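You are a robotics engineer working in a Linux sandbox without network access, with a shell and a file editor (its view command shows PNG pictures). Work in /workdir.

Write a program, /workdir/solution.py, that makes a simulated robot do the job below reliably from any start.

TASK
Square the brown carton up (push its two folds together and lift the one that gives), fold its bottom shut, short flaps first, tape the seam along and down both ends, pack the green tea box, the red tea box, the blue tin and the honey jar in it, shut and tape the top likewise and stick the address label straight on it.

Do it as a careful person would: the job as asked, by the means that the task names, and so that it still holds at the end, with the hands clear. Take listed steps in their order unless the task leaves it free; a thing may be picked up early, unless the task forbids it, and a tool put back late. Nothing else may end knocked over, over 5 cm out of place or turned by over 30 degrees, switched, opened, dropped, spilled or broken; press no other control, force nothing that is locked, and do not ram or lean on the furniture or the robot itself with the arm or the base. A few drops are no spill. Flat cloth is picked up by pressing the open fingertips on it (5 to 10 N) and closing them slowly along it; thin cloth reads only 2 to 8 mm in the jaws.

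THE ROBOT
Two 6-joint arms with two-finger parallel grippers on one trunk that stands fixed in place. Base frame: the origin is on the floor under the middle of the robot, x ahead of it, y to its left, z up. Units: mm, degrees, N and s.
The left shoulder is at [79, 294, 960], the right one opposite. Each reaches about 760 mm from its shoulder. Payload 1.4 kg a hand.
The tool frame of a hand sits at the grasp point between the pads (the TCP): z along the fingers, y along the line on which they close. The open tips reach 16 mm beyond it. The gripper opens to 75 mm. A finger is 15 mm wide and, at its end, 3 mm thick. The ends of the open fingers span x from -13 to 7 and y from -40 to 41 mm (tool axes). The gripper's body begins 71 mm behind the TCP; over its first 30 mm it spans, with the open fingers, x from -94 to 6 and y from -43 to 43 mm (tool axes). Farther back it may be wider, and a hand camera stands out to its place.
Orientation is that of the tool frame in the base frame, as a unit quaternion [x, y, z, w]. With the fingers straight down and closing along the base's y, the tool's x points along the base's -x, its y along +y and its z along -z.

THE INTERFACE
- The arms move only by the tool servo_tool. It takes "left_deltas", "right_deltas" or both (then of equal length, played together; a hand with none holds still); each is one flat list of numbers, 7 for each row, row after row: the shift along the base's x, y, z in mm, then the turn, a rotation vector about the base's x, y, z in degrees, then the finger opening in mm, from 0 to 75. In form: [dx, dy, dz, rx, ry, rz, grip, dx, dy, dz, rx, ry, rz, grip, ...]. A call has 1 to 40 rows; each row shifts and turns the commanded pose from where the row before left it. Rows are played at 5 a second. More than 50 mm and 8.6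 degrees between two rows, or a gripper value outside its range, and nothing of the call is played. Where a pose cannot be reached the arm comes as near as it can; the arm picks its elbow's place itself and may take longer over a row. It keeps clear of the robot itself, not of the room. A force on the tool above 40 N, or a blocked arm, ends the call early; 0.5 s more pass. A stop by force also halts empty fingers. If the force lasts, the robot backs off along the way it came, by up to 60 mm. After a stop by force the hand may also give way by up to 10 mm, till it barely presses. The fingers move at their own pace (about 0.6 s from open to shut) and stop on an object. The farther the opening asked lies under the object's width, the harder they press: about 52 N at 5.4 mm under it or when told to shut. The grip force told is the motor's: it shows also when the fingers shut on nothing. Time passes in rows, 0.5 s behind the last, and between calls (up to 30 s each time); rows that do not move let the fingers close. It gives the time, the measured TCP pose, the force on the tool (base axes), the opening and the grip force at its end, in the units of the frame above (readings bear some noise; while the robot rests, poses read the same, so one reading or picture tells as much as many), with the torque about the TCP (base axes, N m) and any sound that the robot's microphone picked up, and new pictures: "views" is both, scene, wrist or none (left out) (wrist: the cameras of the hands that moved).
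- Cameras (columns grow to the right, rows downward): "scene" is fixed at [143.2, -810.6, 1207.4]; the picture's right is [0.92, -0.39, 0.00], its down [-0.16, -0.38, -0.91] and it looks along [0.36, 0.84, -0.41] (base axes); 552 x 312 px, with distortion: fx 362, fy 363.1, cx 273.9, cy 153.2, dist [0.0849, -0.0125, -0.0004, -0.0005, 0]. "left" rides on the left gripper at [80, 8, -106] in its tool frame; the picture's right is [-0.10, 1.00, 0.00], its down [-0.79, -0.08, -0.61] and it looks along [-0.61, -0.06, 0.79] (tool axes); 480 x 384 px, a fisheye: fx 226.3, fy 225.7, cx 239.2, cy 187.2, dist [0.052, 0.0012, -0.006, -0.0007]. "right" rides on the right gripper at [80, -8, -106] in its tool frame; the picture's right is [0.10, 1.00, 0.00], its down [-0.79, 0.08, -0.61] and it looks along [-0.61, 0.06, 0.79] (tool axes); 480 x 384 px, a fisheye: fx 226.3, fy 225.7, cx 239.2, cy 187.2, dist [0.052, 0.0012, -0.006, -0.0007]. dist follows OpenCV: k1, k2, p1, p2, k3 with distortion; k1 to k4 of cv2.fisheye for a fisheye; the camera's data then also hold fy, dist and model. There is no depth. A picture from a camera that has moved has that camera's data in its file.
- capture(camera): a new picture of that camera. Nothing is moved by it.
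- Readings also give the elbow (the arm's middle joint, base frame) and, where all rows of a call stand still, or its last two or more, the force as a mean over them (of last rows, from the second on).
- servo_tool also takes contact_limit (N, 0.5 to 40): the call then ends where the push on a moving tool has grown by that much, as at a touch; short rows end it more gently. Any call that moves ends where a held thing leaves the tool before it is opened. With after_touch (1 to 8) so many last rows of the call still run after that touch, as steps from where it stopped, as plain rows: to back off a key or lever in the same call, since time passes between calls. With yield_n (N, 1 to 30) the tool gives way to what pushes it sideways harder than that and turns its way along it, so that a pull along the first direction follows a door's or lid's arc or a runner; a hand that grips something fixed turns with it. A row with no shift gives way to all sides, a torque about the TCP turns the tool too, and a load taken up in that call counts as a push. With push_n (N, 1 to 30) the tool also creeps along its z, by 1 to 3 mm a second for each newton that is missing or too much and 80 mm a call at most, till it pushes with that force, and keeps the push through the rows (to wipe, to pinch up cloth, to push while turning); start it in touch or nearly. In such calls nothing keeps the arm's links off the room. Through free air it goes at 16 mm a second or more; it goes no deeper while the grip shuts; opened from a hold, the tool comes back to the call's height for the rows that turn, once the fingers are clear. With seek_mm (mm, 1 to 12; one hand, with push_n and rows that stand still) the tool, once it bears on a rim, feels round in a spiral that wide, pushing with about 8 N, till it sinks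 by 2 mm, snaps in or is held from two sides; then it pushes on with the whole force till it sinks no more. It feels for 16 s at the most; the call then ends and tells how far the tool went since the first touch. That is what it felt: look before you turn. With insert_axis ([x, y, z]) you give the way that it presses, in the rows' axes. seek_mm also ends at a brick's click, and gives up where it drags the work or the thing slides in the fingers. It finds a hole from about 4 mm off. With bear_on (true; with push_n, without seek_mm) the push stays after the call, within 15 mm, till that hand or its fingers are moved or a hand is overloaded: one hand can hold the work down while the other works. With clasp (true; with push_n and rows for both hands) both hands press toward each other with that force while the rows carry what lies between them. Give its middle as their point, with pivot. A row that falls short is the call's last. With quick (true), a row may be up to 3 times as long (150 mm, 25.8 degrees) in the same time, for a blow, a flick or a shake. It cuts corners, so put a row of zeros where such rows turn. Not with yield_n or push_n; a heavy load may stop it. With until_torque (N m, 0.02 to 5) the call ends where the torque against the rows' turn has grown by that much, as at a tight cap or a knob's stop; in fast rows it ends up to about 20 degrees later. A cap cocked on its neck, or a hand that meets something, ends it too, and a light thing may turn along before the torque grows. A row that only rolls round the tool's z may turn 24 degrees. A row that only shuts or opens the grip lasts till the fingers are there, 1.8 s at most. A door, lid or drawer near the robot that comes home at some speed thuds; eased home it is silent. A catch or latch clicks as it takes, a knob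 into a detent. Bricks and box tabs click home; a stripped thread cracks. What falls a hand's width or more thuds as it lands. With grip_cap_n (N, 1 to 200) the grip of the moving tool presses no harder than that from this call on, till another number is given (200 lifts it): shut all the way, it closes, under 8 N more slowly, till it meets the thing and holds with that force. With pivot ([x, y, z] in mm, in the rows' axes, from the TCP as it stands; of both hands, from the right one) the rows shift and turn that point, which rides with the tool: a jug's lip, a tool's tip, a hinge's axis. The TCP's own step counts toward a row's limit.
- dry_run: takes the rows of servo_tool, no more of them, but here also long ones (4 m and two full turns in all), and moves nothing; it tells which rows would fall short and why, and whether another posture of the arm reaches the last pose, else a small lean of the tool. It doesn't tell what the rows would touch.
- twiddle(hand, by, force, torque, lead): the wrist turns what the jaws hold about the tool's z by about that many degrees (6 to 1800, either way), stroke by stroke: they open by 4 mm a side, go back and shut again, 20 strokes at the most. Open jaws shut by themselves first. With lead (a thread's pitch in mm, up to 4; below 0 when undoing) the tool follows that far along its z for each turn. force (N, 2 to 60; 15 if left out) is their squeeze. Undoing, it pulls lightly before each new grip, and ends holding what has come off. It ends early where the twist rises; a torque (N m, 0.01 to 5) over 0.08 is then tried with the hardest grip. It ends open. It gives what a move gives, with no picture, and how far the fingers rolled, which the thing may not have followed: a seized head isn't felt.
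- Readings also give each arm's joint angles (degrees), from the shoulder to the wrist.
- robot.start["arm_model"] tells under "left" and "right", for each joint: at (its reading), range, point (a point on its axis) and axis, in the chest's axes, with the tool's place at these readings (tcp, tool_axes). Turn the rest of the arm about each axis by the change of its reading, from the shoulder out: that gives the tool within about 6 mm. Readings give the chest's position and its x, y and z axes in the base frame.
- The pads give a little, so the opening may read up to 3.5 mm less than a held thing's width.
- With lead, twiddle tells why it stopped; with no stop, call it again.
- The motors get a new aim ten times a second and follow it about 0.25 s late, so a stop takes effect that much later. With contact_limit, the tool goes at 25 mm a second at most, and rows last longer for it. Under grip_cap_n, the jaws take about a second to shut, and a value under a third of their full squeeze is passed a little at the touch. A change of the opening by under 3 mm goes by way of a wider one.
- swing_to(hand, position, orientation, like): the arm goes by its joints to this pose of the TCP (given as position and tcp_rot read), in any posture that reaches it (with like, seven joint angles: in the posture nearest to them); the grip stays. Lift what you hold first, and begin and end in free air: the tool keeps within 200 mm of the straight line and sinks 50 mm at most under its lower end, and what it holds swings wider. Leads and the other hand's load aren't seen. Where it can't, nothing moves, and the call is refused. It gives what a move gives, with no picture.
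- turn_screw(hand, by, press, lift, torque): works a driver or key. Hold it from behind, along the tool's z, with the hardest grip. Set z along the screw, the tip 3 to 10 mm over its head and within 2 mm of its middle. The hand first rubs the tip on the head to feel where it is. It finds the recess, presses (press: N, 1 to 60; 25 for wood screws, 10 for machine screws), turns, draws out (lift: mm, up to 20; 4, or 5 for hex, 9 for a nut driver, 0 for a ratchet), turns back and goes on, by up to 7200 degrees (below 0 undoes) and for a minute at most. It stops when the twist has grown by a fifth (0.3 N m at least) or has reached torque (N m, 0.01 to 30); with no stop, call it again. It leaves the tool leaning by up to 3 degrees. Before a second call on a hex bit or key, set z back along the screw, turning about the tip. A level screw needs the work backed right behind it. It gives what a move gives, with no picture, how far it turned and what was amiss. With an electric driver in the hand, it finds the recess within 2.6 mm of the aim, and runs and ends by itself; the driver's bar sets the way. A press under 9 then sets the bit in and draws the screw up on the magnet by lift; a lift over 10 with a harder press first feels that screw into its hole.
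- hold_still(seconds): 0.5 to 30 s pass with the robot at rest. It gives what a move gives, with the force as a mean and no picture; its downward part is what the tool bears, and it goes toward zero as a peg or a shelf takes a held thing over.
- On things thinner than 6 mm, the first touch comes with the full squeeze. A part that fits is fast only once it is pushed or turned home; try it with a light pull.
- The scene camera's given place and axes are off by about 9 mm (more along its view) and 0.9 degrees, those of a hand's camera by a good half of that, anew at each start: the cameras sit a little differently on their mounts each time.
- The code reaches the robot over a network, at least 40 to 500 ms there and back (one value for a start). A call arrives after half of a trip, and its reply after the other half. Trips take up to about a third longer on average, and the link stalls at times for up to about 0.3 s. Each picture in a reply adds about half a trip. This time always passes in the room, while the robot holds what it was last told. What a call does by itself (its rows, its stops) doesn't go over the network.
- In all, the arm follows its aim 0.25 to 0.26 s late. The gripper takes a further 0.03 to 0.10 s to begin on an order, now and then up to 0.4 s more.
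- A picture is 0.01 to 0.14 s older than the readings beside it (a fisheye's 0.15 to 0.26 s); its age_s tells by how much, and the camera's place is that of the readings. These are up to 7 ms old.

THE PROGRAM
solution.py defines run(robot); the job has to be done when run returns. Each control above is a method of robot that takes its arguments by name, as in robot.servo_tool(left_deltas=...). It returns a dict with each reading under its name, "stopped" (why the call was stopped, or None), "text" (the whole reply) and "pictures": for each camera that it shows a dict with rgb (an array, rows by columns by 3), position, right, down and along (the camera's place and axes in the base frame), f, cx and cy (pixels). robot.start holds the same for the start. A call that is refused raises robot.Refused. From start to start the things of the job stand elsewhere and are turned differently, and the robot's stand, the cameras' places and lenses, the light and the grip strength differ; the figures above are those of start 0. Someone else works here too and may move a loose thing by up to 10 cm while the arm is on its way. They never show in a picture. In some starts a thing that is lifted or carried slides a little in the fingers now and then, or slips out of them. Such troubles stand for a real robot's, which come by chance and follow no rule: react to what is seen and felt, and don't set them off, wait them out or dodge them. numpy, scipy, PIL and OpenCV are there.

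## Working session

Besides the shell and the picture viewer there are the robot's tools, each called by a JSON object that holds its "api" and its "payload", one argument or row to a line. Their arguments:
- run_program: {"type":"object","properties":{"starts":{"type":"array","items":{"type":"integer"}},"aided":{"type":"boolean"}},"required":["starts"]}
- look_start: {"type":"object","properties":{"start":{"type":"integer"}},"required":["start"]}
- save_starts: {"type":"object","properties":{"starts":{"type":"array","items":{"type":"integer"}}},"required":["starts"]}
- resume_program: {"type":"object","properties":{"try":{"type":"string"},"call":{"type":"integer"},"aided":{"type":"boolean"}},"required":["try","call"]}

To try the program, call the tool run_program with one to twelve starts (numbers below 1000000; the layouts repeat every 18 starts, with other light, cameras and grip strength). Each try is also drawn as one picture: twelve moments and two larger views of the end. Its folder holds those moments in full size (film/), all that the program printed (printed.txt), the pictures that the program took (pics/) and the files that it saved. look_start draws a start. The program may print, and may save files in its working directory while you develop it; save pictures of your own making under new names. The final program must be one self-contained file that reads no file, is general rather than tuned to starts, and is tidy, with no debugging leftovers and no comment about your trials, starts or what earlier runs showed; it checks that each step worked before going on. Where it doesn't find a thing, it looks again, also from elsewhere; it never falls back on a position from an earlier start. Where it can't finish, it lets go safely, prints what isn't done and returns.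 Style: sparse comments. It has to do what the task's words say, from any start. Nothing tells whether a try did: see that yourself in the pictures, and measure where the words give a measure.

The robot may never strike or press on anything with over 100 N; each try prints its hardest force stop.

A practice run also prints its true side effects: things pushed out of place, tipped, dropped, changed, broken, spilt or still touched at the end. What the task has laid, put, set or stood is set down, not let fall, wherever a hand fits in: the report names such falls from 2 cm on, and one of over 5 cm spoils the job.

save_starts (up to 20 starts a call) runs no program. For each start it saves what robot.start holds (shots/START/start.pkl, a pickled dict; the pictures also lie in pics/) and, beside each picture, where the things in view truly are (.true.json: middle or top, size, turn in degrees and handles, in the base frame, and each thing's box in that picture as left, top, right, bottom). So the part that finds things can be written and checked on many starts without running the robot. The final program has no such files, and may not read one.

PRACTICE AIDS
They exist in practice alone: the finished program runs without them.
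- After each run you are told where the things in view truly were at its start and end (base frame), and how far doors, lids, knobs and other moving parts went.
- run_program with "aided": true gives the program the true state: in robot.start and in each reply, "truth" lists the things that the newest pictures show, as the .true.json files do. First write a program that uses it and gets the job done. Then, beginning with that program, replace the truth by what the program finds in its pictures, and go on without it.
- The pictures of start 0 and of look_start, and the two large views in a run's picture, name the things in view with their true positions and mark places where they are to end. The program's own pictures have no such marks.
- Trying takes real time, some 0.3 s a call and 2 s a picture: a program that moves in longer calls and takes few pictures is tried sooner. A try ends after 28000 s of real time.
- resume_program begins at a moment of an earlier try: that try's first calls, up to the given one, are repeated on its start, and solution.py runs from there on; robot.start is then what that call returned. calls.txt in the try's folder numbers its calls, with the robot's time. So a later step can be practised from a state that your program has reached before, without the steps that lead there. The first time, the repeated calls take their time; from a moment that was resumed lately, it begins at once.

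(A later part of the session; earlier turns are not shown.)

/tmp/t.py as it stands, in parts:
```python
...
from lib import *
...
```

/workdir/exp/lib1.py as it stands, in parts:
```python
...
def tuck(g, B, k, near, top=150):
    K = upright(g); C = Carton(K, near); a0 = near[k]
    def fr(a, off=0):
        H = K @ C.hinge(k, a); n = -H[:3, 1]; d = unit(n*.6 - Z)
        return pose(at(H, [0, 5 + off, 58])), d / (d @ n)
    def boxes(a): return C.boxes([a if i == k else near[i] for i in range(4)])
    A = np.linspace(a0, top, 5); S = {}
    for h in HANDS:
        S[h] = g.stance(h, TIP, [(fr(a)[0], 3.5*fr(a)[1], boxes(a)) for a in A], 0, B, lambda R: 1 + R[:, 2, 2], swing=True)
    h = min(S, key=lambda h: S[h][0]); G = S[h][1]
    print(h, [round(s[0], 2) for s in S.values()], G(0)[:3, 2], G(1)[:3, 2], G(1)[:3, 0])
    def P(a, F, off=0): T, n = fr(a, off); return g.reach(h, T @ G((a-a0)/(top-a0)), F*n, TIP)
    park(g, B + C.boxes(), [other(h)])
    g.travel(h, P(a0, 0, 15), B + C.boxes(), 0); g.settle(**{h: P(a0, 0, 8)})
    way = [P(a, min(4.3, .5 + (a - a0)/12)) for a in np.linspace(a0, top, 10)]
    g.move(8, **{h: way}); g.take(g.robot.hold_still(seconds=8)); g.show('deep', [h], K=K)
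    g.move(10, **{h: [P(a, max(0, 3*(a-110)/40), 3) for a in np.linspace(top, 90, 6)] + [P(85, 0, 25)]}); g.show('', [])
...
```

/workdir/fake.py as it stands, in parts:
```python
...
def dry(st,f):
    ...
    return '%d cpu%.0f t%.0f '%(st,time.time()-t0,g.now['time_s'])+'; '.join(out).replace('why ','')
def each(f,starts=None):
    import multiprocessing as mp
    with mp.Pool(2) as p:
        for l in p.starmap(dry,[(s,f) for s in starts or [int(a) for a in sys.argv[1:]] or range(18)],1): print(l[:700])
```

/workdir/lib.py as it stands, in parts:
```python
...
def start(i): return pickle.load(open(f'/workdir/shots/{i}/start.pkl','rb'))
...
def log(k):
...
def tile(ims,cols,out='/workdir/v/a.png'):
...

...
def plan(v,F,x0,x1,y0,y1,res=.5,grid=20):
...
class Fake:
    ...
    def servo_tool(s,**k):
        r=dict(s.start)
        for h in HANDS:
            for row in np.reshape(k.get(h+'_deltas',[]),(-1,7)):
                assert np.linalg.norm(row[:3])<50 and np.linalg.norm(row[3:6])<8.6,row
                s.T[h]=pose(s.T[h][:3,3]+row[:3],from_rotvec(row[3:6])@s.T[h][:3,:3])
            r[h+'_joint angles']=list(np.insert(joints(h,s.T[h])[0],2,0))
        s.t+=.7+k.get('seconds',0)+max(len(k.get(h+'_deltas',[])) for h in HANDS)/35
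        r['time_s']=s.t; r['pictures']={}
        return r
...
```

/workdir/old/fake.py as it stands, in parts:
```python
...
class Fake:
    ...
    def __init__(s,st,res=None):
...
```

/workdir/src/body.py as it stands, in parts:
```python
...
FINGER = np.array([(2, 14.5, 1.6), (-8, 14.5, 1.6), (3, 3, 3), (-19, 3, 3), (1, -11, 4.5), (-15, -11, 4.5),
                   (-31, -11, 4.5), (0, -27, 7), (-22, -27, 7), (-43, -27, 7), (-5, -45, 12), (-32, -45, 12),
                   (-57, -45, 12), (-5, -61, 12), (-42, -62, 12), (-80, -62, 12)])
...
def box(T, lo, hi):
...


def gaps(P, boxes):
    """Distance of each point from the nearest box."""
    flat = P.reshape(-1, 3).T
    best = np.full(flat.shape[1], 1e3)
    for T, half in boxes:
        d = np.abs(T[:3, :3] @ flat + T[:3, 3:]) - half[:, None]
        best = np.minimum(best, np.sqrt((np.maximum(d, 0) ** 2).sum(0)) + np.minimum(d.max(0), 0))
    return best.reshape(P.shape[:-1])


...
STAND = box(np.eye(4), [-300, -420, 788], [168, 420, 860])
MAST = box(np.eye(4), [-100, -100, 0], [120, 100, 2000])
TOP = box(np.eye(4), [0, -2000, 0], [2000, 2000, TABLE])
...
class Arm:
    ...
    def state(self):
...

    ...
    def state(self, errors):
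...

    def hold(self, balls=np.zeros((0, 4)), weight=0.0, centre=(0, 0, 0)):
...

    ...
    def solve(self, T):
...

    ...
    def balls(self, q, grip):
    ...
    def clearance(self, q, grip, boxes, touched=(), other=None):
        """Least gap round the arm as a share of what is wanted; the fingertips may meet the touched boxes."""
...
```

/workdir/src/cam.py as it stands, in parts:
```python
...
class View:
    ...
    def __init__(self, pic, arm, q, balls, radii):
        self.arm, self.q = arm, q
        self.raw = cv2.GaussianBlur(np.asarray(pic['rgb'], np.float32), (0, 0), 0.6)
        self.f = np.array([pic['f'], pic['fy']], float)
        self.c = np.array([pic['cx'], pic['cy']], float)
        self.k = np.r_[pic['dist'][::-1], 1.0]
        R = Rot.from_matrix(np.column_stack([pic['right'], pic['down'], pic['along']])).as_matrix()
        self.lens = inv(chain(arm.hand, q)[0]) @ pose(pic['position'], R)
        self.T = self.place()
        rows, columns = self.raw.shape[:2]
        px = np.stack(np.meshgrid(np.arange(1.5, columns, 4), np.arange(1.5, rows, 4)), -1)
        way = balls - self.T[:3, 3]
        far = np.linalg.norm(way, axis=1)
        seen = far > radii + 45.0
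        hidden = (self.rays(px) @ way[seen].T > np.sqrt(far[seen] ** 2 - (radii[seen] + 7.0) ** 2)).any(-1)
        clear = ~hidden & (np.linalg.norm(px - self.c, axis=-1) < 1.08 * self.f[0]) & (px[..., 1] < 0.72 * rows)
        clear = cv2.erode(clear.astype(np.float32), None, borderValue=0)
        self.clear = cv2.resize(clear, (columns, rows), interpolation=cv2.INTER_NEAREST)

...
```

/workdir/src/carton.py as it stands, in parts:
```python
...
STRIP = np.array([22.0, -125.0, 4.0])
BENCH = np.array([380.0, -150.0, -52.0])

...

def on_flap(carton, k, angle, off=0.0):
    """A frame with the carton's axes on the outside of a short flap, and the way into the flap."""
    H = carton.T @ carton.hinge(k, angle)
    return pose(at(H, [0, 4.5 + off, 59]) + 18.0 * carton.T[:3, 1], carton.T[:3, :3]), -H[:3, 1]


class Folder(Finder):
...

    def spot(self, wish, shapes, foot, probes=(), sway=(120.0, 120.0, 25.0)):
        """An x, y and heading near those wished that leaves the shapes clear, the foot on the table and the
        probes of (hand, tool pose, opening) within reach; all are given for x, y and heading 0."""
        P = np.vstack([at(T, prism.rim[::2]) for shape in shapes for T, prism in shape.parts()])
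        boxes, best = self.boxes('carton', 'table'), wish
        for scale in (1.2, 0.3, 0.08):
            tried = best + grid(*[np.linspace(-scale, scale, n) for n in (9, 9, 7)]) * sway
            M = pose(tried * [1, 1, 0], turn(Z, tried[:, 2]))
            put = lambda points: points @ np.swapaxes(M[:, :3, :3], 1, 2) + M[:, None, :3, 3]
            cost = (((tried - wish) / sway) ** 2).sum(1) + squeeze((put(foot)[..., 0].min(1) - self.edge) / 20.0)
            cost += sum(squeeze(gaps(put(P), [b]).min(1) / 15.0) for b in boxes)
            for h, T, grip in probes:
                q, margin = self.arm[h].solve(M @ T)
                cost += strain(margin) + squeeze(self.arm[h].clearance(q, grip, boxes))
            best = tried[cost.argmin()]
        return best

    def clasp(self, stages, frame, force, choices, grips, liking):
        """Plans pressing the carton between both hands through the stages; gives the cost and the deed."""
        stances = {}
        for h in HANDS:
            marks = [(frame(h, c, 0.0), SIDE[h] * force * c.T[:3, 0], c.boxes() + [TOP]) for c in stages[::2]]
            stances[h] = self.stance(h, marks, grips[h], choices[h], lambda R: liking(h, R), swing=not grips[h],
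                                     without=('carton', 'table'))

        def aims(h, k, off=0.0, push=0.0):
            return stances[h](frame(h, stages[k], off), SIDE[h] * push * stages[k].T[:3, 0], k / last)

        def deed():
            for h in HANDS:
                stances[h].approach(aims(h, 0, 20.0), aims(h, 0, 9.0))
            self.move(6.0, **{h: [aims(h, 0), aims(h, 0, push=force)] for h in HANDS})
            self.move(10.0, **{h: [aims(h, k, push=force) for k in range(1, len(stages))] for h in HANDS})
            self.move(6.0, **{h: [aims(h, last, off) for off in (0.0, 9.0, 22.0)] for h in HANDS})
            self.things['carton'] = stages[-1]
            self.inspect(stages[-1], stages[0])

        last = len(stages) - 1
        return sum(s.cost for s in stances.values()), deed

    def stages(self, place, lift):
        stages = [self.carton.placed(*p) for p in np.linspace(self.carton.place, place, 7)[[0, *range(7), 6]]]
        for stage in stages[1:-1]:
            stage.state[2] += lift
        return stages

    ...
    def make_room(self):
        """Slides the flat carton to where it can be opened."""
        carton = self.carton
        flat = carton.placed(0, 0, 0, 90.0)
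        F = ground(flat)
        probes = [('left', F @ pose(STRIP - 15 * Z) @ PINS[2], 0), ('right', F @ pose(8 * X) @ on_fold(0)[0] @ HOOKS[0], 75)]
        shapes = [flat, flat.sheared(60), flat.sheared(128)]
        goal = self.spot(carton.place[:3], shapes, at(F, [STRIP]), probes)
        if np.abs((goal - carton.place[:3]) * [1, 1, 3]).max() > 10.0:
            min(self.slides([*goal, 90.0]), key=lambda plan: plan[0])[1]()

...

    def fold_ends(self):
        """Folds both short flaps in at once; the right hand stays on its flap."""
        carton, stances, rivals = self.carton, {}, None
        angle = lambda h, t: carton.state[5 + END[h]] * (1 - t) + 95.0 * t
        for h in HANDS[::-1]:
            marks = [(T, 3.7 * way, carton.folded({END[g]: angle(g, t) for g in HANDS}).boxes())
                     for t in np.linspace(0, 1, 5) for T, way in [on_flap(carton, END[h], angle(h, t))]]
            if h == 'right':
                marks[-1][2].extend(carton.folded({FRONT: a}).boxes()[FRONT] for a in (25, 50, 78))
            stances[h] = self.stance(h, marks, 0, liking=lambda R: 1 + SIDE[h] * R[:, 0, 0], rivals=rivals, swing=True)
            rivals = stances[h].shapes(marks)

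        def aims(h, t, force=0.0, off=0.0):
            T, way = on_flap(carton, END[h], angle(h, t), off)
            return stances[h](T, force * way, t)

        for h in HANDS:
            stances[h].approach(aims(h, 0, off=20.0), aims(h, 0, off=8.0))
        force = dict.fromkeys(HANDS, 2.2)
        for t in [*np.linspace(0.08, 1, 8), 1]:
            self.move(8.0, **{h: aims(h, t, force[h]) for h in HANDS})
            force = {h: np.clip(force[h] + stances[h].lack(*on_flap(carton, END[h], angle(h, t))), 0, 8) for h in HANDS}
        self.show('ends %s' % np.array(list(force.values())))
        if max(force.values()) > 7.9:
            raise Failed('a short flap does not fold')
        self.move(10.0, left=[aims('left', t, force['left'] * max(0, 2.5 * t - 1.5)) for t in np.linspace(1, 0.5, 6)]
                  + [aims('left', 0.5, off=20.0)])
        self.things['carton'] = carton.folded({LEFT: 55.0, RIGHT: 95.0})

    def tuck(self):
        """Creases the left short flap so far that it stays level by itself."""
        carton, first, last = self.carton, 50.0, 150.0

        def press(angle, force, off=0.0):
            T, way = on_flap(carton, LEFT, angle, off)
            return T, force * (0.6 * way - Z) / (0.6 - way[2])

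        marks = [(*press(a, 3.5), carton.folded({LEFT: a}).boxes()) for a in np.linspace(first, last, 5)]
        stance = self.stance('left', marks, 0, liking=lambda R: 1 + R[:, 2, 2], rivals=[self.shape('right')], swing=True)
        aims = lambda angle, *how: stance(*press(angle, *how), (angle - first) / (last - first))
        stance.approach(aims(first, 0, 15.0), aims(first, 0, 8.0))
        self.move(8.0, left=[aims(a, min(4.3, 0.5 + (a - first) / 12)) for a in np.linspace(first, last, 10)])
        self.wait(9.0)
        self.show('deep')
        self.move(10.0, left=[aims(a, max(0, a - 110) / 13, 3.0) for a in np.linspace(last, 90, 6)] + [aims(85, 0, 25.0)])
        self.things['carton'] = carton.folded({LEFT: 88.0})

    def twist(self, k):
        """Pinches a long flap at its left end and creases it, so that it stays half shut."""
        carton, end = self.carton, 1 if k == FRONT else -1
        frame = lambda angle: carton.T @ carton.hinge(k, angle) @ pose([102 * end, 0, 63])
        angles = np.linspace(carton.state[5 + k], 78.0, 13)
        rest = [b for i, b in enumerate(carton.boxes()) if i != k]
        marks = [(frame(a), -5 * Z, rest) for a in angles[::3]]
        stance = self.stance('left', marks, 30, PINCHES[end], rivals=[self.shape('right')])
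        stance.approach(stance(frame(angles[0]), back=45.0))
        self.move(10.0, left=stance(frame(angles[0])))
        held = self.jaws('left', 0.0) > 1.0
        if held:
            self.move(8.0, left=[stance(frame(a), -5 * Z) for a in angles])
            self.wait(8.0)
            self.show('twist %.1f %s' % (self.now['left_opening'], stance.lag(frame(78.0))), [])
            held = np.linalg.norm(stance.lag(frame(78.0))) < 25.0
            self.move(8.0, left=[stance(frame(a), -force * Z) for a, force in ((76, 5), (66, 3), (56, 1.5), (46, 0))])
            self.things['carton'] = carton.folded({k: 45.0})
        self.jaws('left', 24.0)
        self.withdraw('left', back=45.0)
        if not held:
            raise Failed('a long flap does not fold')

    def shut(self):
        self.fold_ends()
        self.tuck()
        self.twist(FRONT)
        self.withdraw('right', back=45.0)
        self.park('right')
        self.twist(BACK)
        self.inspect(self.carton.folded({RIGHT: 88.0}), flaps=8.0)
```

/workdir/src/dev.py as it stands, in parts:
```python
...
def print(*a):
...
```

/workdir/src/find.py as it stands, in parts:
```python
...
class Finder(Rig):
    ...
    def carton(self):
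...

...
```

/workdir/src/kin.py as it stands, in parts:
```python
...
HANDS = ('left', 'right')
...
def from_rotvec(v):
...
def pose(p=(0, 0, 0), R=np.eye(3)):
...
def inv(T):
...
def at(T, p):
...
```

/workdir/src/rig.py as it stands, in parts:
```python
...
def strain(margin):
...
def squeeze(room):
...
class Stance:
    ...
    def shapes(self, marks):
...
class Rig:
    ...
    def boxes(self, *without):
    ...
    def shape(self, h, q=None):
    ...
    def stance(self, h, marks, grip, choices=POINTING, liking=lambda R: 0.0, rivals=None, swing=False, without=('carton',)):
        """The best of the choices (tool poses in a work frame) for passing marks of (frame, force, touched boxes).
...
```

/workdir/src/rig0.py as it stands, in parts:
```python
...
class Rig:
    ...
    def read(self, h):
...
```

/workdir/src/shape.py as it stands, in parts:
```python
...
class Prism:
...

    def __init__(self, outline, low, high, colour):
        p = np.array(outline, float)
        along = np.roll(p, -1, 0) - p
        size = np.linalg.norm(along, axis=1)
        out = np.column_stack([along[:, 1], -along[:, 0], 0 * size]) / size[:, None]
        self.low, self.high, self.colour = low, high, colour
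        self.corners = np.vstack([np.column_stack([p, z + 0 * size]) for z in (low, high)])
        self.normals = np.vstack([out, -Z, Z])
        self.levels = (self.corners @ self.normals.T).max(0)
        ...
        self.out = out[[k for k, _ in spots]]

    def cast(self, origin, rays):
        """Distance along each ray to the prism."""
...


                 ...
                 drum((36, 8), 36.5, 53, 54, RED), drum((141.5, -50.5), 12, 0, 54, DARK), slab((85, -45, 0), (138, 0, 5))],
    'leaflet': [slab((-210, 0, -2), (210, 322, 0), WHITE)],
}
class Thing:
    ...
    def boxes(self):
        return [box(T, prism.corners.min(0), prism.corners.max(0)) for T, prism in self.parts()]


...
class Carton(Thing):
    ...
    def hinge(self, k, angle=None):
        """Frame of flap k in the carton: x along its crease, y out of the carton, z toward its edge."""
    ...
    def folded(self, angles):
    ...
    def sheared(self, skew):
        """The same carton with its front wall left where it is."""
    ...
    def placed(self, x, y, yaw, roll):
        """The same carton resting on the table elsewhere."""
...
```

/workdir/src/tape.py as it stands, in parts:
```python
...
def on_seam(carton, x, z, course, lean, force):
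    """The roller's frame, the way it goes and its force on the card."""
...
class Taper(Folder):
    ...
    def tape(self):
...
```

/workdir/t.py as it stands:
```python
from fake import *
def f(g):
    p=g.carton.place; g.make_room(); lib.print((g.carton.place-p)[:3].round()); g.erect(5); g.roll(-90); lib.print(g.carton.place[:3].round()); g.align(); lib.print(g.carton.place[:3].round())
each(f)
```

```bash
cd /workdir && python3 - <<'E'
def sub(p,*pairs):
    s=open(p).read()
    for a,b in zip(pairs[::2],pairs[1::2]):
        assert a in s,a
        s=s.replace(a,b)
    open(p,'w').write(s)
import inspect
open('ed.py','w').write('''def sub(p,*pairs):
    p=p if '.' in p else '/workdir/src/%s.py'%p
    s=open(p).read()
    for a,b in zip(pairs[::2],pairs[1::2]):
        if '…' in a:
            x,y=a.split('…'); i=s.index(x); j=s.index(y,i+len(x))+len(y); s=s[:i]+b+s[j:]
        else:
            assert a in s,a
            s=s.replace(a,b)
    open(p,'w').write(s)
''')
from ed import sub
sub('body','''        d = np.abs(T[:3, :3] @ flat + T[:3, 3:]) - half[:, None]
''','''        p = np.abs(T[:3, :3] @ flat + T[:3, 3:])
        d = (p if len(half) == 3 else np.array([np.hypot(p[0], p[1]), p[2]])) - half[:, None]
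''','"""Distance of each point from the nearest box."""','"""Distance of each point from the nearest box; one with two half sizes is round."""')
sub('shape','''    def __init__(self, outline, low, high, colour):''','''    def __init__(self, outline, low, high, colour):''',
'''    def cast(self''','''    def box(self, T):
        frame, half = box(T, self.corners.min(0), self.corners.max(0))
        return frame, half[len(self.corners) > 8:]

    def cast(self''','box(T, prism.corners.min(0), prism.corners.max(0))','prism.box(T)','(-210, 0, -2)','(-210, 0, -120)')
sub('carton','def spot(self, wish, shapes, foot, probes=(), sway=(120.0, 120.0, 25.0)):','def spot(self, wish, shapes, foot, probes=(), sway=(120.0, 120.0, 25.0), front=0.0):',
"- self.edge) / 20.0)","- max(self.edge, front)) / 20.0)",
"cost += strain(margin) + squeeze(self.arm[h].clearance(q, grip, boxes))","cost += strain(margin) + squeeze(self.arm[h].clearance(q, grip, boxes[1:]))",
"F @ pose(STRIP - 15 * Z) @ PINS[2]","F @ pose(STRIP) @ PINS[2]","at(F, [STRIP]), probes)","at(F, [STRIP]), probes, front=270.0)")
sub('fake.py',"def each(","def one(f,st,a): return str(a)+dry(st,lambda g:f(g,*a))[1:]\ndef scan(f,st,args,n=300):\n    import multiprocessing as mp\n    with mp.Pool(2) as p:\n        for l in p.starmap(one,[(f,st,a) for a in args],1): print(l[:n])\ndef each(")
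E
OMP_NUM_THREADS=1 python3 t.py; cat > t2.py <<'E'
from fake import *
def f(g,x,y,yaw,top):
    for k in list(g.things):
        if k not in('carton','tape gun'): del g.things[k]
    g.things['carton']=g.carton.sheared(90).folded(dict.fromkeys(range(4,8),90*top)).placed(x,y,yaw,0)
    g.shut(); g.tape()
scan(f,1,[(380,-150,-52,t) for t in (0,1)],900)
E
OMP_NUM_THREADS=1 python3 t2.py
```

```text
0 cpu11 t165 [ 86. 34. -19.]; [ 448. -150. -54.]; [ 428. -150. -53.]
1 cpu10 t171 [-20. 104. -28.]; [ 446. -138. -121.]; [ 383. -153. -52.]
2 cpu12 t104 deed l 2.2 0:room48=0.5 4:carton19=0.5 4:room32=0.3; [ 25. 112. -31.]; erect l 3.8 0:room53=-0.2 0:aimed=0.3 1:room53=-0.2 1:aimed=0.3 2:room53=-0.2 2:aimed=0.3 3:room53=-0; erect r 8.5 0:room26=-0.4 1:rival=-0.6; clash approach erect r -1.2; deed l 3.7 0:room32=-0.0; FAIL the left arm finds no free way roll:180 deed:76 approach:116
3 cpu12 t171 [ 83. 18. -37.]; [ 554. -113. -102.]; [ 442. -150. -53.]
4 cpu9 t134 deed l 4.4 0:carton3=0.2 0:room55=0.0 1:room55=-0.0 3:room8=0.2; [ 63. 110. -38.]; erect l 5.3 0:room38=-0.4 0:aimed=-0.4 1:room38=-0.4 1:aimed=-0.4 2:room38=-0.4 2:aimed=-0.4 3:room38; [ 365. -149. -52.]; [ 365. -149. -52.]
5 cpu10 t166 [ 47. 16. -14.]; [ 504. -42. -104.]; [ 394. -150. -52.]
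6 cpu10 t131 [ 40. 29. -26.]; clash approach erect r -0.5; deed r 2.5 0:J3=0.1 4:J4=0.3; FAIL the right arm cannot reach [ 336. -248. 892.] roll:180 deed:79 aims:72
7 cpu14 t170 [-63. 70. -28.]; clash approach erect r -0.0; [ 403. -185. -52.]; [ 383. -158. -51.]
8 cpu13 t123 [ 95. -31. -16.]; FAIL the right arm cannot reach [ 566. -264. 912.] roll:180 deed:78 aims:72
9 cpu14 t179 deed l 8.0 0:room55=-0.1 1:room38=-0.2 2:room30=-0.5; deed r 2.4 0:carton3=0.4 0:room28=0.3 1:carton3=0.2 3:room48=0.4; [ 13. 187. -40.]; erect l 15.2 0:room22=-1.3 1:room22=-1.3 2:room22=-1.3 3:room22=-1.3; clash approach erect r 0.2; [ 381. -260. -92.]; [ 332. -197. -50.]
10 cpu11 t136 [-11. 50. -39.]; erect l 6.7 0:room54=-0.5 0:aimed=0.3 1:room54=-0.5 1:aimed=0.3 2:room54=-0.5 2:aimed=0.3 3:room54=-0; erect r 19.8 0:room29=-1.3 0:rival=0.2 0:aimed=-0.0 1:room26=0.0 1:rival=-1.5 1:aimed=-0.3; clash approach erect r -1.5; deed l 4.6 0:carton19=-0.2 0:room20=-0.0 1:carton3=-0.2 2:carton19=-0.2 3:carton3=-0.2 4:carton19=-0; [ 378. -150. -51.]; [ 378. -150. -51.]
11 cpu11 t161 [-23. -27. -34.]; [ 543. -285. -119.]; FAIL the right arm cannot reach [ 542. -319. 903.] align:189 deed:78 aims:72
12 cpu12 t169 [ 58. 46. -40.]; erect l 6.7 0:room55=-0.5 1:room55=-0.5 2:room55=-0.5 3:room55=-0.5; erect r 2.7 1:rival=0.1; [ 434. -169. -125.]; [ 400. -162. -53.]
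13 cpu15 t170 [ 11. -29. -8.]; [ 453. -150. -54.]; [ 432. -150. -53.]
14 cpu12 t172 [ 32. 5. -22.]; [ 442. -166. -53.]; [ 422. -150. -53.]
15 cpu14 t158 [-32. 45. -20.]; [ 483. -190. -133.]; FAIL the left arm cannot reach [561. -89. 904.] align:189 deed:78 aims:72
16 cpu13 t185 [ 52. 34. -16.]; [ 536. -206. -117.]; [ 426. -160. -53.]
17 cpu12 t142 [ 45. 29. -16.]; erect l 4.4 0:room55=-0.2 1:room55=-0.2 2:room55=-0.2 3:room55=-0.2; [ 396. -150. -52.]; [ 396. -150. -52.]
(380, -150, -52, 0) cpu4 t248 tuck l 4.1 3:carton46=0.4 3:rival=-0.1 3:aimed=0.4 4:carton47=-0.1 4:room55=0.5 4:rival=0.1; twist l 17.7 0:room51=-1.3 1:room50=0.3 4:carton5=-1.4; twist l 17.5 3:room51=-0.5 4:carton21=-1.4 4:room52=-1.1
(380, -150, -52, 1) cpu6 t249 tuck l 4.9 0:room54=-0.1 1:carton31=-0.2 1:room54=-0.0 2:carton38=-0.2 2:room55=-0.2 3:carton38=-0.0; twist l 20.4 0:room55=-1.2 0:rival=-0.9 1:room55=0.4 1:rival=-0.5 2:rival=-0.4 3:carton41=-0.8 3:rival; clash approach twist l -2.3; twist l 35.8 2:room55=-0.9 3:carton27=-1.4 3:room55=-2.4 4:carton19=-1.8 4:room55=-2.4 4:aimed=0.3
```

```bash
cd /workdir && cat > t3.py <<'E'
from lib import *
ims=[]
for st in (0,4,10):
    p=start(st)['pictures']['scene']; im=np.array(p['rgb'],np.uint8).copy(); im=np.uint8(255*(im/255.)**.6)
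    R=np.array([p['right'],p['down'],p['along']])
    pr=lambda P:cv2.projectPoints((np.array(P,float)-p['position'])@R.T,np.zeros(3),np.zeros(3),np.array([[p['f'],0,p['cx']],[0,p['fy'],p['cy']],[0,0,1.]]),np.array(p['dist'],float))[0][:,0].astype(int)
    for x in (-200,-100,0,100):
        a,b=pr([[x,0,856],[x,0,1200]]); cv2.line(im,a,b,(0,255,0)); cv2.putText(im,str(x),a,0,.4,(255,255,0))
    ims.append(im[:,:330])
tile(ims,3)
best=[]
for d in glob.glob('runs/*'):
    try: L=log((int(d[5:8]),int(d.split('start')[1])))
    except Exception: continue
    for e in L:
        for h in HANDS:
            if h+'_elbow' in e and abs(e[h+'_elbow'][1])<90: best.append(tuple(np.round(e[h+'_elbow'])))
print(sorted(set(best))[:5])
E
OMP_NUM_THREADS=1 python3 t3.py
```

```text
[(101.0, 48.0, 1079.0), (107.0, 48.0, 1077.0), (107.0, 61.0, 1101.0), (107.0, 87.0, 1135.0), (108.0, 86.0, 1134.0)]
```

View /workdir/v/a.png

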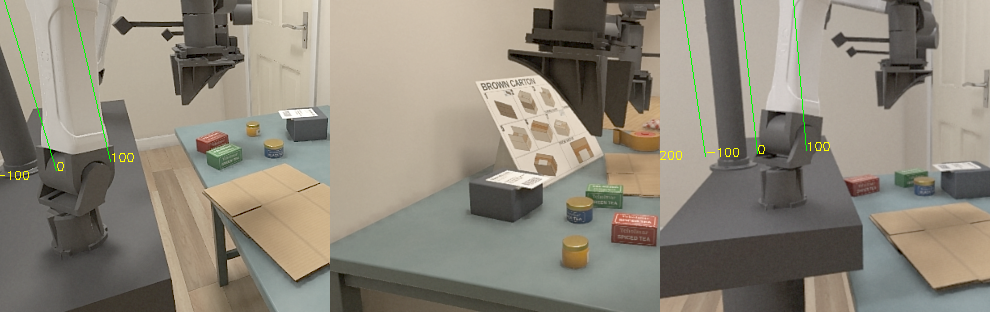

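```bash
cd /workdir && python3 - <<'E'
from ed import sub
sub('body','[-100, -100, 0], [120, 100, 2000]','[-100, -40, 0], [0, 40, 2000]')
sub('carton','for c in stages[::2]]','for c in stages]','place, 7)[[0, *range(7), 6]]','place, 5)[[0, *range(5), 4]]',
"marks, 30, PINCHES[end], rivals=[self.shape('right')])\n","marks, 3, PINCHES[end], rivals=[self.shape('right')])\n        stance.grip = 36.0\n")
E
OMP_NUM_THREADS=1 python3 t.py;OMP_NUM_THREADS=1 python3 t2.py
```

```text
0 cpu15 t162 [20. 25. -6.]; [ 448. -150. -54.]; [ 428. -150. -53.]
1 cpu10 t118 [0. 0. 0.]; [ 383. -153. -52.]; [ 383. -153. -52.]
2 cpu15 t138 [70. -9. -5.]; deed l 4.5 0:carton3=-0.2 1:carton19=-0.2 2:carton3=-0.2 3:carton19=-0.2 4:carton3=-0.2 5:carton3=-0; [ 376. -174. -52.]; [ 376. -174. -52.]
3 cpu16 t161 [16. 67. -5.]; [ 462. -150. -54.]; [ 442. -150. -53.]
4 cpu13 t134 [ 77. 14. -26.]; erect l 4.3 0:room38=-0.2 0:aimed=-0.1 1:room38=-0.2 1:aimed=-0.1 2:room38=-0.2 2:aimed=-0.1 3:room38; [ 365. -149. -52.]; [ 365. -149. -52.]
5 cpu13 t133 [ 0. -27. 2.]; [ 396. -150. -52.]; [ 396. -150. -52.]
6 cpu15 t136 [77. 0. -4.]; [ 380. -150. -52.]; [ 380. -150. -52.]
7 cpu16 t167 [ -2. -29. 1.]; [ 403. -185. -52.]; [ 383. -158. -51.]
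8 cpu14 t166 [ 63. -22. -4.]; [ 510. -150. -58.]; [ 490. -150. -57.]
9 cpu16 t164 [ 2. 2. -18.]; erect l 5.8 0:room38=-0.4 0:aimed=-0.1 1:room38=-0.4 1:aimed=-0.1 2:room38=-0.4 2:aimed=-0.1 3:room38; deed l 4.5 0:carton19=-0.2 0:room48=-0.1 1:carton19=-0.2 2:carton19=-0.2 3:carton3=-0.2 4:carton19=-; [ 337. -236. -47.]; [ 332. -197. -50.]
10 cpu16 t139 [ 45. -34. -6.]; [ 378. -150. -51.]; [ 378. -150. -51.]
11 cpu15 t166 [-25. -25. -20.]; deed l 4.6 0:carton19=-0.2 0:room48=-0.1 1:carton3=-0.2 2:carton19=-0.2 3:carton19=-0.2 4:carton19=-; [ 491. -227. -55.]; [ 485. -206. -57.]
12 cpu13 t140 [ 83. -13. -4.]; [ 409. -176. -54.]; [ 409. -176. -54.]
13 cpu14 t166 [-32. -9. 4.]; [ 453. -150. -54.]; [ 432. -150. -53.]
14 cpu13 t165 [ 4. -11. -2.]; [ 442. -166. -53.]; [ 422. -150. -53.]
15 cpu15 t174 [-13. -2. 2.]; [ 478. -223. -112.]; [ 396. -151. -52.]
16 cpu14 t167 [19. 9. 1.]; [ 447. -163. -53.]; [ 426. -160. -53.]
17 cpu12 t138 [-9. 11. -4.]; [ 396. -150. -52.]; [ 396. -150. -52.]
(380, -150, -52, 0) cpu5 t248 tuck l 4.1 3:carton46=0.4 3:rival=-0.1 3:aimed=0.4 4:carton47=-0.1 4:rival=0.1
(380, -150, -52, 1) cpu5 t250 tuck l 4.2 2:carton32=0.3 3:carton32=-0.0 3:rival=-0.0 4:carton45=-0.1 4:rival=-0.1; twist l 6.7 1:aimed=0.4 3:carton15=-0.2 4:J4=0.4 4:carton31=-0.3; twist l 13.3 3:carton25=-1.0 4:J4=0.4 4:carton28=-0.0 4:room43=-0.9 4:aimed=-0.9
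```

```bash
cd /workdir && python3 - <<'E'
from ed import sub
sub('body','TIPS = np.array([0, 1, len(FINGER), len(FINGER) + 1])','TIPS = np.r_[:4, len(FINGER):len(FINGER) + 4]')
E
cat > t2.py <<'E'
from fake import *
def f(g,x,y,yaw):
  for k in list(g.things):
        if k not in('carton',): del g.things[k]
  for top in (0,1):
    c=g.things['carton']=g.carton.sheared(90).folded(dict.fromkeys(range(4,8),90*top)).placed(x,y,yaw,0).folded({RIGHT:92,LEFT:90})
    o=[]
    def press(angle, force, off=0.0):
            T, way = on_flap(c, LEFT, angle, off)
            return T@pose(-18*Y), force * (0.6 * way - Z) / (0.6 - way[2])
    marks = [(*press(a, 3.5), c.folded({LEFT: a}).boxes()) for a in np.linspace(50, 150, 5)]
    for h in HANDS:
        S=g.stance(h,marks,0,liking=lambda R: 1 + R[:, 2, 2],swing=True); o.append(S.cost)
        if h=='left' and top: d=(from_rotvec(S.spin/2)@S.G[:3,:3])[:,[2,0]].T.ravel()
    for k,end in((FRONT,1),(BACK,-1)):
        rest = [b for i, b in enumerate(c.boxes()) if i != k]
        o.append(g.stance('left',[(c.T @ c.hinge(k, a) @ pose([102 * end, 0, 63]), -5 * Z, rest) for a in np.linspace(0,78,5)],3,PINCHES[end]).cost)
    q,m=g.arm['right'].solve(np.array([on_seam(c,*r)[0] for r in SEAM])@pose(-ROLLER)@HANDLE)
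    lib.print(np.array(o),'gun %.0f %.1f'%(m.min(),g.arm['right'].clearance(q,22,[STAND,MAST,TOP]).min()))
  lib.print(d)
scan(f,1,[(x,y,yaw) for x,y in((340,-150),(340,-230),(400,-100),(400,-200),(450,-150),(490,-150)) for yaw in(-40,-55,-70)])
E
OMP_NUM_THREADS=1 python3 t2.py | sed 's/cpu[0-9]* t[0-9]*//; s/\. / /g'
```

```text
(340, -150, -40)  [0.2 0.1 1.1 0.1] gun 20 -3.3; [ 0.1 0.1 12.1 14.7] gun 20 -3.3; [ 0.1 -0.1 -1 -1 0 -0.1]
(340, -150, -55)  [0.2 0.1 0.4 0.2] gun 16 -1.8; [ 0.1 0.1 10.9 10.8] gun 16 -1.8; [ 0 0 -1 -1 -0.1 -0 ]
(340, -150, -70)  [0.2 0.1 0.2 0.8] gun 13 1.8; [ 0.1 0.1 3.8 11.6] gun 12 1.4; [ 0.1 0.1 -1 -1 -0.1 -0.1]
(340, -230, -40)  [3 0.1 0.2 0.1] gun 15 -0.3; [ 0.3 0.1 12.6 18.2] gun 14 -0.4; [ 0.1 -0.2 -1 -1 0.2 -0.2]
(340, -230, -55)  [1.8 0.1 0.2 0.1] gun 15 -1.9; [ 0.3 0.1 10.9 11.6] gun 15 -1.9; [ 0.2 -0.2 -1 -1 0 -0.2]
(340, -230, -70)  [0.9 0.1 0.2 0.2] gun 13 2.1; [ 0.3 0.1 3.5 11.5] gun 13 1.4; [ 0.2 0 -1 -1 -0 -0.2]
(400, -100, -40)  [0.2 0.1 1 0.2] gun 32 -0.3; [ 0.1 0.1 11.7 9.3] gun 31 -0.3; [ 0 -0 -1 -1 0 -0.]
(400, -100, -55)  [0.2 0.1 0.2 0.5] gun 24 1.9; [ 0 0.1 4.4 10.9] gun 24 1.4; [ 0 0 -1 -1 0 -0.]
(400, -100, -70)  [0.2 0.1 0.2 1.3] gun 17 2.5; [ 0.1 0.1 0.2 12.1] gun 17 1.9; [ 0.1 0 -1 -1 -0 -0.1]
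(400, -200, -40)  [1.4 0.1 0.2 0.1] gun 21 0.4; [ 0.3 0.1 5.7 10.9] gun 11 0.4; [ 0.1 -0.2 -1 -1 0.2 -0.2]
(400, -200, -55)  [1.9 0.1 0.2 0.2] gun 25 2.0; [ 0.4 0.1 1.1 10.8] gun 25 1.4; [ 0.2 -0.1 -1 -1 0 -0.2]
(400, -200, -70)  [1.2 0.1 0.1 0.2] gun 19 2.5; [0.3 0.1 0.2 5.6] gun 19 1.9; [ 0.2 0.1 -1 -1 0.1 -0.1]
(450, -150, -40)  [0.6 0.1 0.2 0.1] gun 29 2.5; [0.3 0.1 2.3 5.4] gun 22 1.6; [ 0.2 -0.1 -1 -1 0 -0.2]
(450, -150, -55)  [0.7 0.1 0.2 0.2] gun 32 2.5; [0.3 0.1 0.4 3.6] gun 31 2.4; [ 0.2 0.1 -1 -1 -0.1 -0.2]
(450, -150, -70)  [0.6 0.1 0.1 0.2] gun 23 2.5; [0.2 0.1 0.2 3.4] gun 23 2.5; [ 0.2 0.1 -1 -1 -0 -0.2]
(490, -150, -40)  [3.6 0.1 0.2 0.1] gun 30 2.5; [1.2 0.1 0.6 0.9] gun 23 2.5; [ 0.2 -0.2 -1 -1 0.1 -0.2]
(490, -150, -55)  [3.5 0.1 0.1 0.2] gun 37 2.5; [0.9 0.1 0.2 0.7] gun 37 2.5; [ 0.2 0.2 -1 -1 -0.1 -0.2]
(490, -150, -70)  [1.8 0.2 0.1 0.2] gun 27 2.5; [0.5 0.1 0.1 1.1] gun 27 2.5; [ 0.2 0.2 -1 -1 -0 -0.2]
```

```bash
cd /workdir && cat > t2.py <<'E'
from fake import *
def f(g,x,y,yaw):
  for k in list(g.things):
        if k not in('carton',): del g.things[k]
  for top in (0,1):
    c=g.things['carton']=g.carton.sheared(90).folded(dict.fromkeys(range(4,8),90*top)).placed(x,y,yaw,0).folded({RIGHT:92,LEFT:90})
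    for last in ((56,62,68) if top else (62,)):
      o=[]
      for k,end in((FRONT,1),(BACK,-1)):
        rest = [b for i, b in enumerate(c.folded({FRONT:.6*last}).boxes()) if i != k]
        S=g.stance('left',[(c.T @ c.hinge(k, a) @ pose([102 * end, 0, 66]), -4 * Z, rest) for a in np.linspace(0,last,5)],3,PINCHES[end]); o.append(S.cost)
      lib.print(np.array(o))
    q,m=g.arm['right'].solve(np.array([on_seam(c,*r)[0] for r in SEAM])@pose(-ROLLER)@HANDLE)
  lib.print('gun %.0f %.1f'%(m.min(),g.arm['right'].clearance(q,22,[STAND,MAST,TOP]).min()),getattr(S,'why','')[-45:])
scan(f,1,[(x,y,yaw) for x,y in((345,-130),(345,-200),(400,-130),(400,-200),(480,-150)) for yaw in(-55,-68,-80)])
E
OMP_NUM_THREADS=1 python3 t2.py | sed 's/cpu[0-9]* t[0-9]*//; s/\. / /g'
```

```text
(345, -130, -55)  [0.1 0.1]; [5.4 0.4]; [6.9 1.4]; [7.1 6.7]; gun 17 -0.7 4:J4=0.2 4:carton9=-0.2
(345, -130, -68)  [0 0.1]; [1.6 0.5]; [1.6 3.3]; [ 1.6 11.1]; gun 13 1.4 3:carton27=-0.1 4:carton9=-0.9
(345, -130, -80)  [0 0.1]; [0.1 0.4]; [0.1 3.5]; [ 0.1 11.2]; gun 11 1.4 3:carton27=-0.1 4:carton9=-0.9
(345, -200, -55)  [0 0.1]; [5.4 0.2]; [6.9 0.2]; [7 2.]; gun 16 -1.5 4:room50=0.3 4:aimed=0.3
(345, -200, -68)  [0 0.1]; [1.9 0.2]; [1.9 0.5]; [2 4.5]; gun 14 1.4 4:J4=0.2 4:room50=0.2
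(345, -200, -80)  [0 0.1]; [0 0.2]; [0.1 0.5]; [0.1 3.4]; gun 11 1.4 4:J4=0.1
(400, -130, -55)  [0 0.1]; [0.2 0.3]; [0.3 1.3]; [0.5 5.6]; gun 24 1.4 4:J4=0.4 4:carton9=-0.2
(400, -130, -68)  [0 0.1]; [0.1 0.4]; [0.1 1.6]; [0.1 7.9]; gun 18 1.7 4:J4=-0.0 4:carton9=-0.2
(400, -130, -80)  [0 0.1]; [0 0.2]; [0.1 0.9]; [0.1 5.1]; gun 14 2.5 4:J4=-0.2
(400, -200, -55)  [0 0.1]; [0.2 0.1]; [0.2 0.2]; [0.3 2 ]; gun 25 1.4 4:room50=0.2
(400, -200, -68)  [0 0.1]; [0 0.1]; [0.1 0.2]; [0.1 1.3]; gun 20 1.7
(400, -200, -80)  [0 0.1]; [0 0.1]; [0 0.2]; [0 1.]; gun 15 2.5
(480, -150, -55)  [0 0.1]; [0 0.1]; [0.1 0.2]; [0.1 0.9]; gun 36 2.5
(480, -150, -68)  [0 0.1]; [0 0.1]; [0 0.2]; [0 0.8]; gun 27 2.5
(480, -150, -80)  [0 0.]; [0 0.1]; [0 0.1]; [0 0.2]; gun 21 2.5
```

```bash
cd /workdir && python3 - <<'E'
from ed import sub
sub('carton','380.0, -150.0, -52.0','390.0, -175.0, -75.0',
'def on_flap(carton, k, angle, off=0.0):','def on_flap(carton, k, angle, off=0.0, aside=18.0):','18.0 * carton.T','aside * carton.T',
'def fold_ends(self):','def fold_ends(self, rivals):','carton, stances, rivals = self.carton, {}, None','carton, stances = self.carton, {}',
'''    def tuck(self):…carton, first''','''    def short_flaps(self):
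        """Folds the short flaps, and creases the left one so far that it stays level by itself."""
        carton, first''','on_flap(carton, LEFT, angle, off)','on_flap(carton, LEFT, angle, off, 0.0)',
"1 + R[:, 2, 2], rivals=[self.shape('right')], swing=True)\n","1 + R[:, 2, 2], swing=True)\n        self.fold_ends(stance.shapes(marks)[-2:-1])\n",
"carton.folded({LEFT: 88.0})","self.carton.folded({LEFT: 88.0})","        self.fold_ends()\n        self.tuck()\n","        self.short_flaps()\n",
'''        angles = np.linspace(carton.state[5 + k], 78.0, 13)…stance.grip = 36.0''','''        rest, plans = [b for i, b in enumerate(carton.boxes()) if i != k], []
        for last in (78, 70, 63):
            angles = np.linspace(carton.state[5 + k], last, 13)
            marks = [(frame(a), -5 * Z, rest) for a in angles[::3]]
            plans.append((self.stance('left', marks, 3, PINCHES[end], rivals=[self.shape('right')]), angles, last))
        stance, angles, last = min(plans, key=lambda plan: plan[0].cost - plan[2] / 20)
        stance.grip = 36.0''','frame(78.0)','frame(last)',
"stance(frame(a), -force * Z) for a, force in ((76, 5), (66, 3), (56, 1.5), (46, 0))]","stance(frame(last * (0.6 + 0.08 * force)), -force * Z) for force in (4.5, 3, 1.5, 0)]",
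"{k: 45.0}","{k: 0.58 * last}","102 * end, 0, 63","102 * end, 0, 65")
E
cat > t2.py <<'E'
from fake import *
def f(g,x,y,yaw,top):
    for k in list(g.things):
        if k not in('carton','tape gun'): del g.things[k]
    g.things['carton']=g.carton.sheared(90).folded(dict.fromkeys(range(4,8),90*top)).placed(x,y,yaw,0)
    g.shut(); g.tape()
scan(f,1,[(x,y,yaw,t) for x,y,yaw in ((390,-175,-75),(390,-175,-88),(340,-175,-78),(470,-150,-75)) for t in (0,1)],500)
E
OMP_NUM_THREADS=1 python3 t2.py
```

```text
(390, -175, -75, 0) cpu6 t209 fold_ends r 1.9 4:carton48=0.5; steady l 53.5 0:carton22=-0.9 0:rival=-1.5 1:carton22=-0.9 1:rival=-3.2 1:aimed=-1.3 2:carton22=-0.9 2:; clash approach steady l -1.1; FAIL the left arm cannot reach [ 404. -161. 947.] tape:119
(390, -175, -75, 1) cpu4 t172 fold_ends r 1.6 4:carton31=0.5; twist l 1.5 4:carton25=0.5; FAIL the left arm cannot reach [ 441. -109. 873.] tape:108 steady:84
(390, -175, -88, 0) cpu4 t169 FAIL the left arm cannot reach [ 438. -163. 956.] tape:108 steady:84
(390, -175, -88, 1) cpu4 t172 FAIL the left arm cannot reach [ 434. -167. 878.] tape:108 steady:84
(340, -175, -78, 0) cpu4 t168 fold_ends r 1.7; FAIL the left arm cannot reach [ 385. -155. 956.] tape:108 steady:84
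(340, -175, -78, 1) cpu4 t242 fold_ends r 2.2; twist l 3.7 4:J4=0.1 4:carton25=0.5; steady l 39.4 0:carton6=-0.7 1:carton6=-0.7 2:carton6=-0.7 2:rival=0.1 3:carton6=-0.7 3:rival=-2.1 3:ai
(470, -150, -75, 0) cpu4 t167 fold_ends r 1.6; FAIL the left arm cannot reach [ 510. -129. 952.] tape:108 steady:84
(470, -150, -75, 1) cpu4 t246 steady l 64.7 0:carton48=-0.1 1:carton48=-0.1 1:rival=-3.4 1:aimed=-0.4 2:carton48=-0.1 2:rival=-3.6 2:
```

```bash
cd /workdir && cat > t2.py <<'E'
from fake import *
def f(g,x,y,yaw):
  for k in list(g.things):
        if k not in('carton',): del g.things[k]
  for top in (0,1):
    c=g.things['carton']=g.carton.sheared(90).folded(dict.fromkeys(range(4,8),90*top)).folded(dict.fromkeys(range(4),90)).placed(x,y,yaw,0)
    arm=g.arm['right']; arm.hold(np.column_stack([at(inv(HANDLE), GUN[:, :3]), GUN[:, 3]]))
    for far in (-55,-45):
      S=SEAM.copy(); S[:,3]*=far/-55
      q,m=arm.solve(np.array([on_seam(c,*r)[0] for r in S])@pose(-ROLLER)@HANDLE)
      riv=[(arm.balls(k,22),arm.radii) for k in q[[9,14,17,21]]]
      o=[g.stance('left',[(c.T@pose([u,50,55]),-10*Z,c.boxes())]*4,0,liking=lambda R:1+R[:,2,2],rivals=riv).cost for u in (-50,0)]
      lib.print('%.1f'%arm.clearance(q,22,[STAND,MAST,TOP]).min(),np.array(o))
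scan(f,1,[(x,y,yaw) for x,y in((345,-100),(345,-180),(400,-80),(400,-160),(490,-100)) for yaw in(-42,-52,-62)])
E
OMP_NUM_THREADS=1 python3 t2.py | sed 's/cpu[0-9]* t[0-9]*//; s/\. / /g'
```

```text
(345, -100, -42)  -4.0 [0.2 0.2]; -2.0 [0.2 0.2]; -4.0 [0.1 0.1]; -2.0 [0.2 0.1]
(345, -100, -52)  -0.8 [0.4 0.8]; -0.5 [0.4 0.6]; -0.8 [0.4 0.5]; -0.5 [0.3 0.3]
(345, -100, -62)  1.0 [4.1 9.1]; 1.5 [6.2 5.7]; 0.9 [1.9 3.9]; 1.5 [0.7 3.1]
(345, -180, -42)  -2.8 [0.2 0.2]; -1.2 [0.2 0.2]; -2.8 [0.1 0.2]; -1.2 [0.2 0.2]
(345, -180, -52)  -2.2 [0.3 0.4]; -0.6 [0.3 0.3]; -2.2 [0.3 0.2]; -0.6 [0.3 0.3]
(345, -180, -62)  0.5 [1.2 4.2]; 1.4 [0.6 1.6]; 0.5 [0.4 0.7]; 1.4 [0.5 1.4]
(400, -80, -42)  -0.1 [0.3 0.3]; 1.5 [0.3 0.3]; -0.1 [0.2 0.2]; 1.5 [0.2 0.3]
(400, -80, -52)  1.5 [1.5 4.6]; 2.4 [1.7 2.3]; 1.4 [0.4 0.8]; 2.4 [0.4 1 ]
(400, -80, -62)  2.4 [13.3 24.1]; 2.5 [12.8 24.1]; 1.4 [ 8 13.1]; 2.5 [ 6.5 13.5]
(400, -160, -42)  -0.0 [0.3 0.3]; 1.9 [0.3 0.3]; -0.0 [0.2 0.2]; 1.9 [0.2 0.2]
(400, -160, -52)  1.5 [0.4 0.8]; 2.5 [0.4 0.5]; 1.4 [0.3 0.4]; 2.5 [0.4 0.5]
(400, -160, -62)  2.5 [ 7.8 18.6]; 2.5 [1.7 6.5]; 1.4 [1.3 5.4]; 2.5 [1.9 7.5]
(490, -100, -42)  2.5 [0.5 0.7]; 2.5 [0.4 0.6]; 2.5 [0.4 0.5]; 2.5 [0.4 0.6]
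(490, -100, -52)  2.5 [ 8 16.4]; 2.5 [1.7 6.9]; 2.5 [1.8 8.2]; 2.5 [2 6.6]
(490, -100, -62)  2.5 [25 27.7]; 2.5 [14.1 15.2]; 2.5 [16.2 27.7]; 2.5 [12.4 19.3]
```

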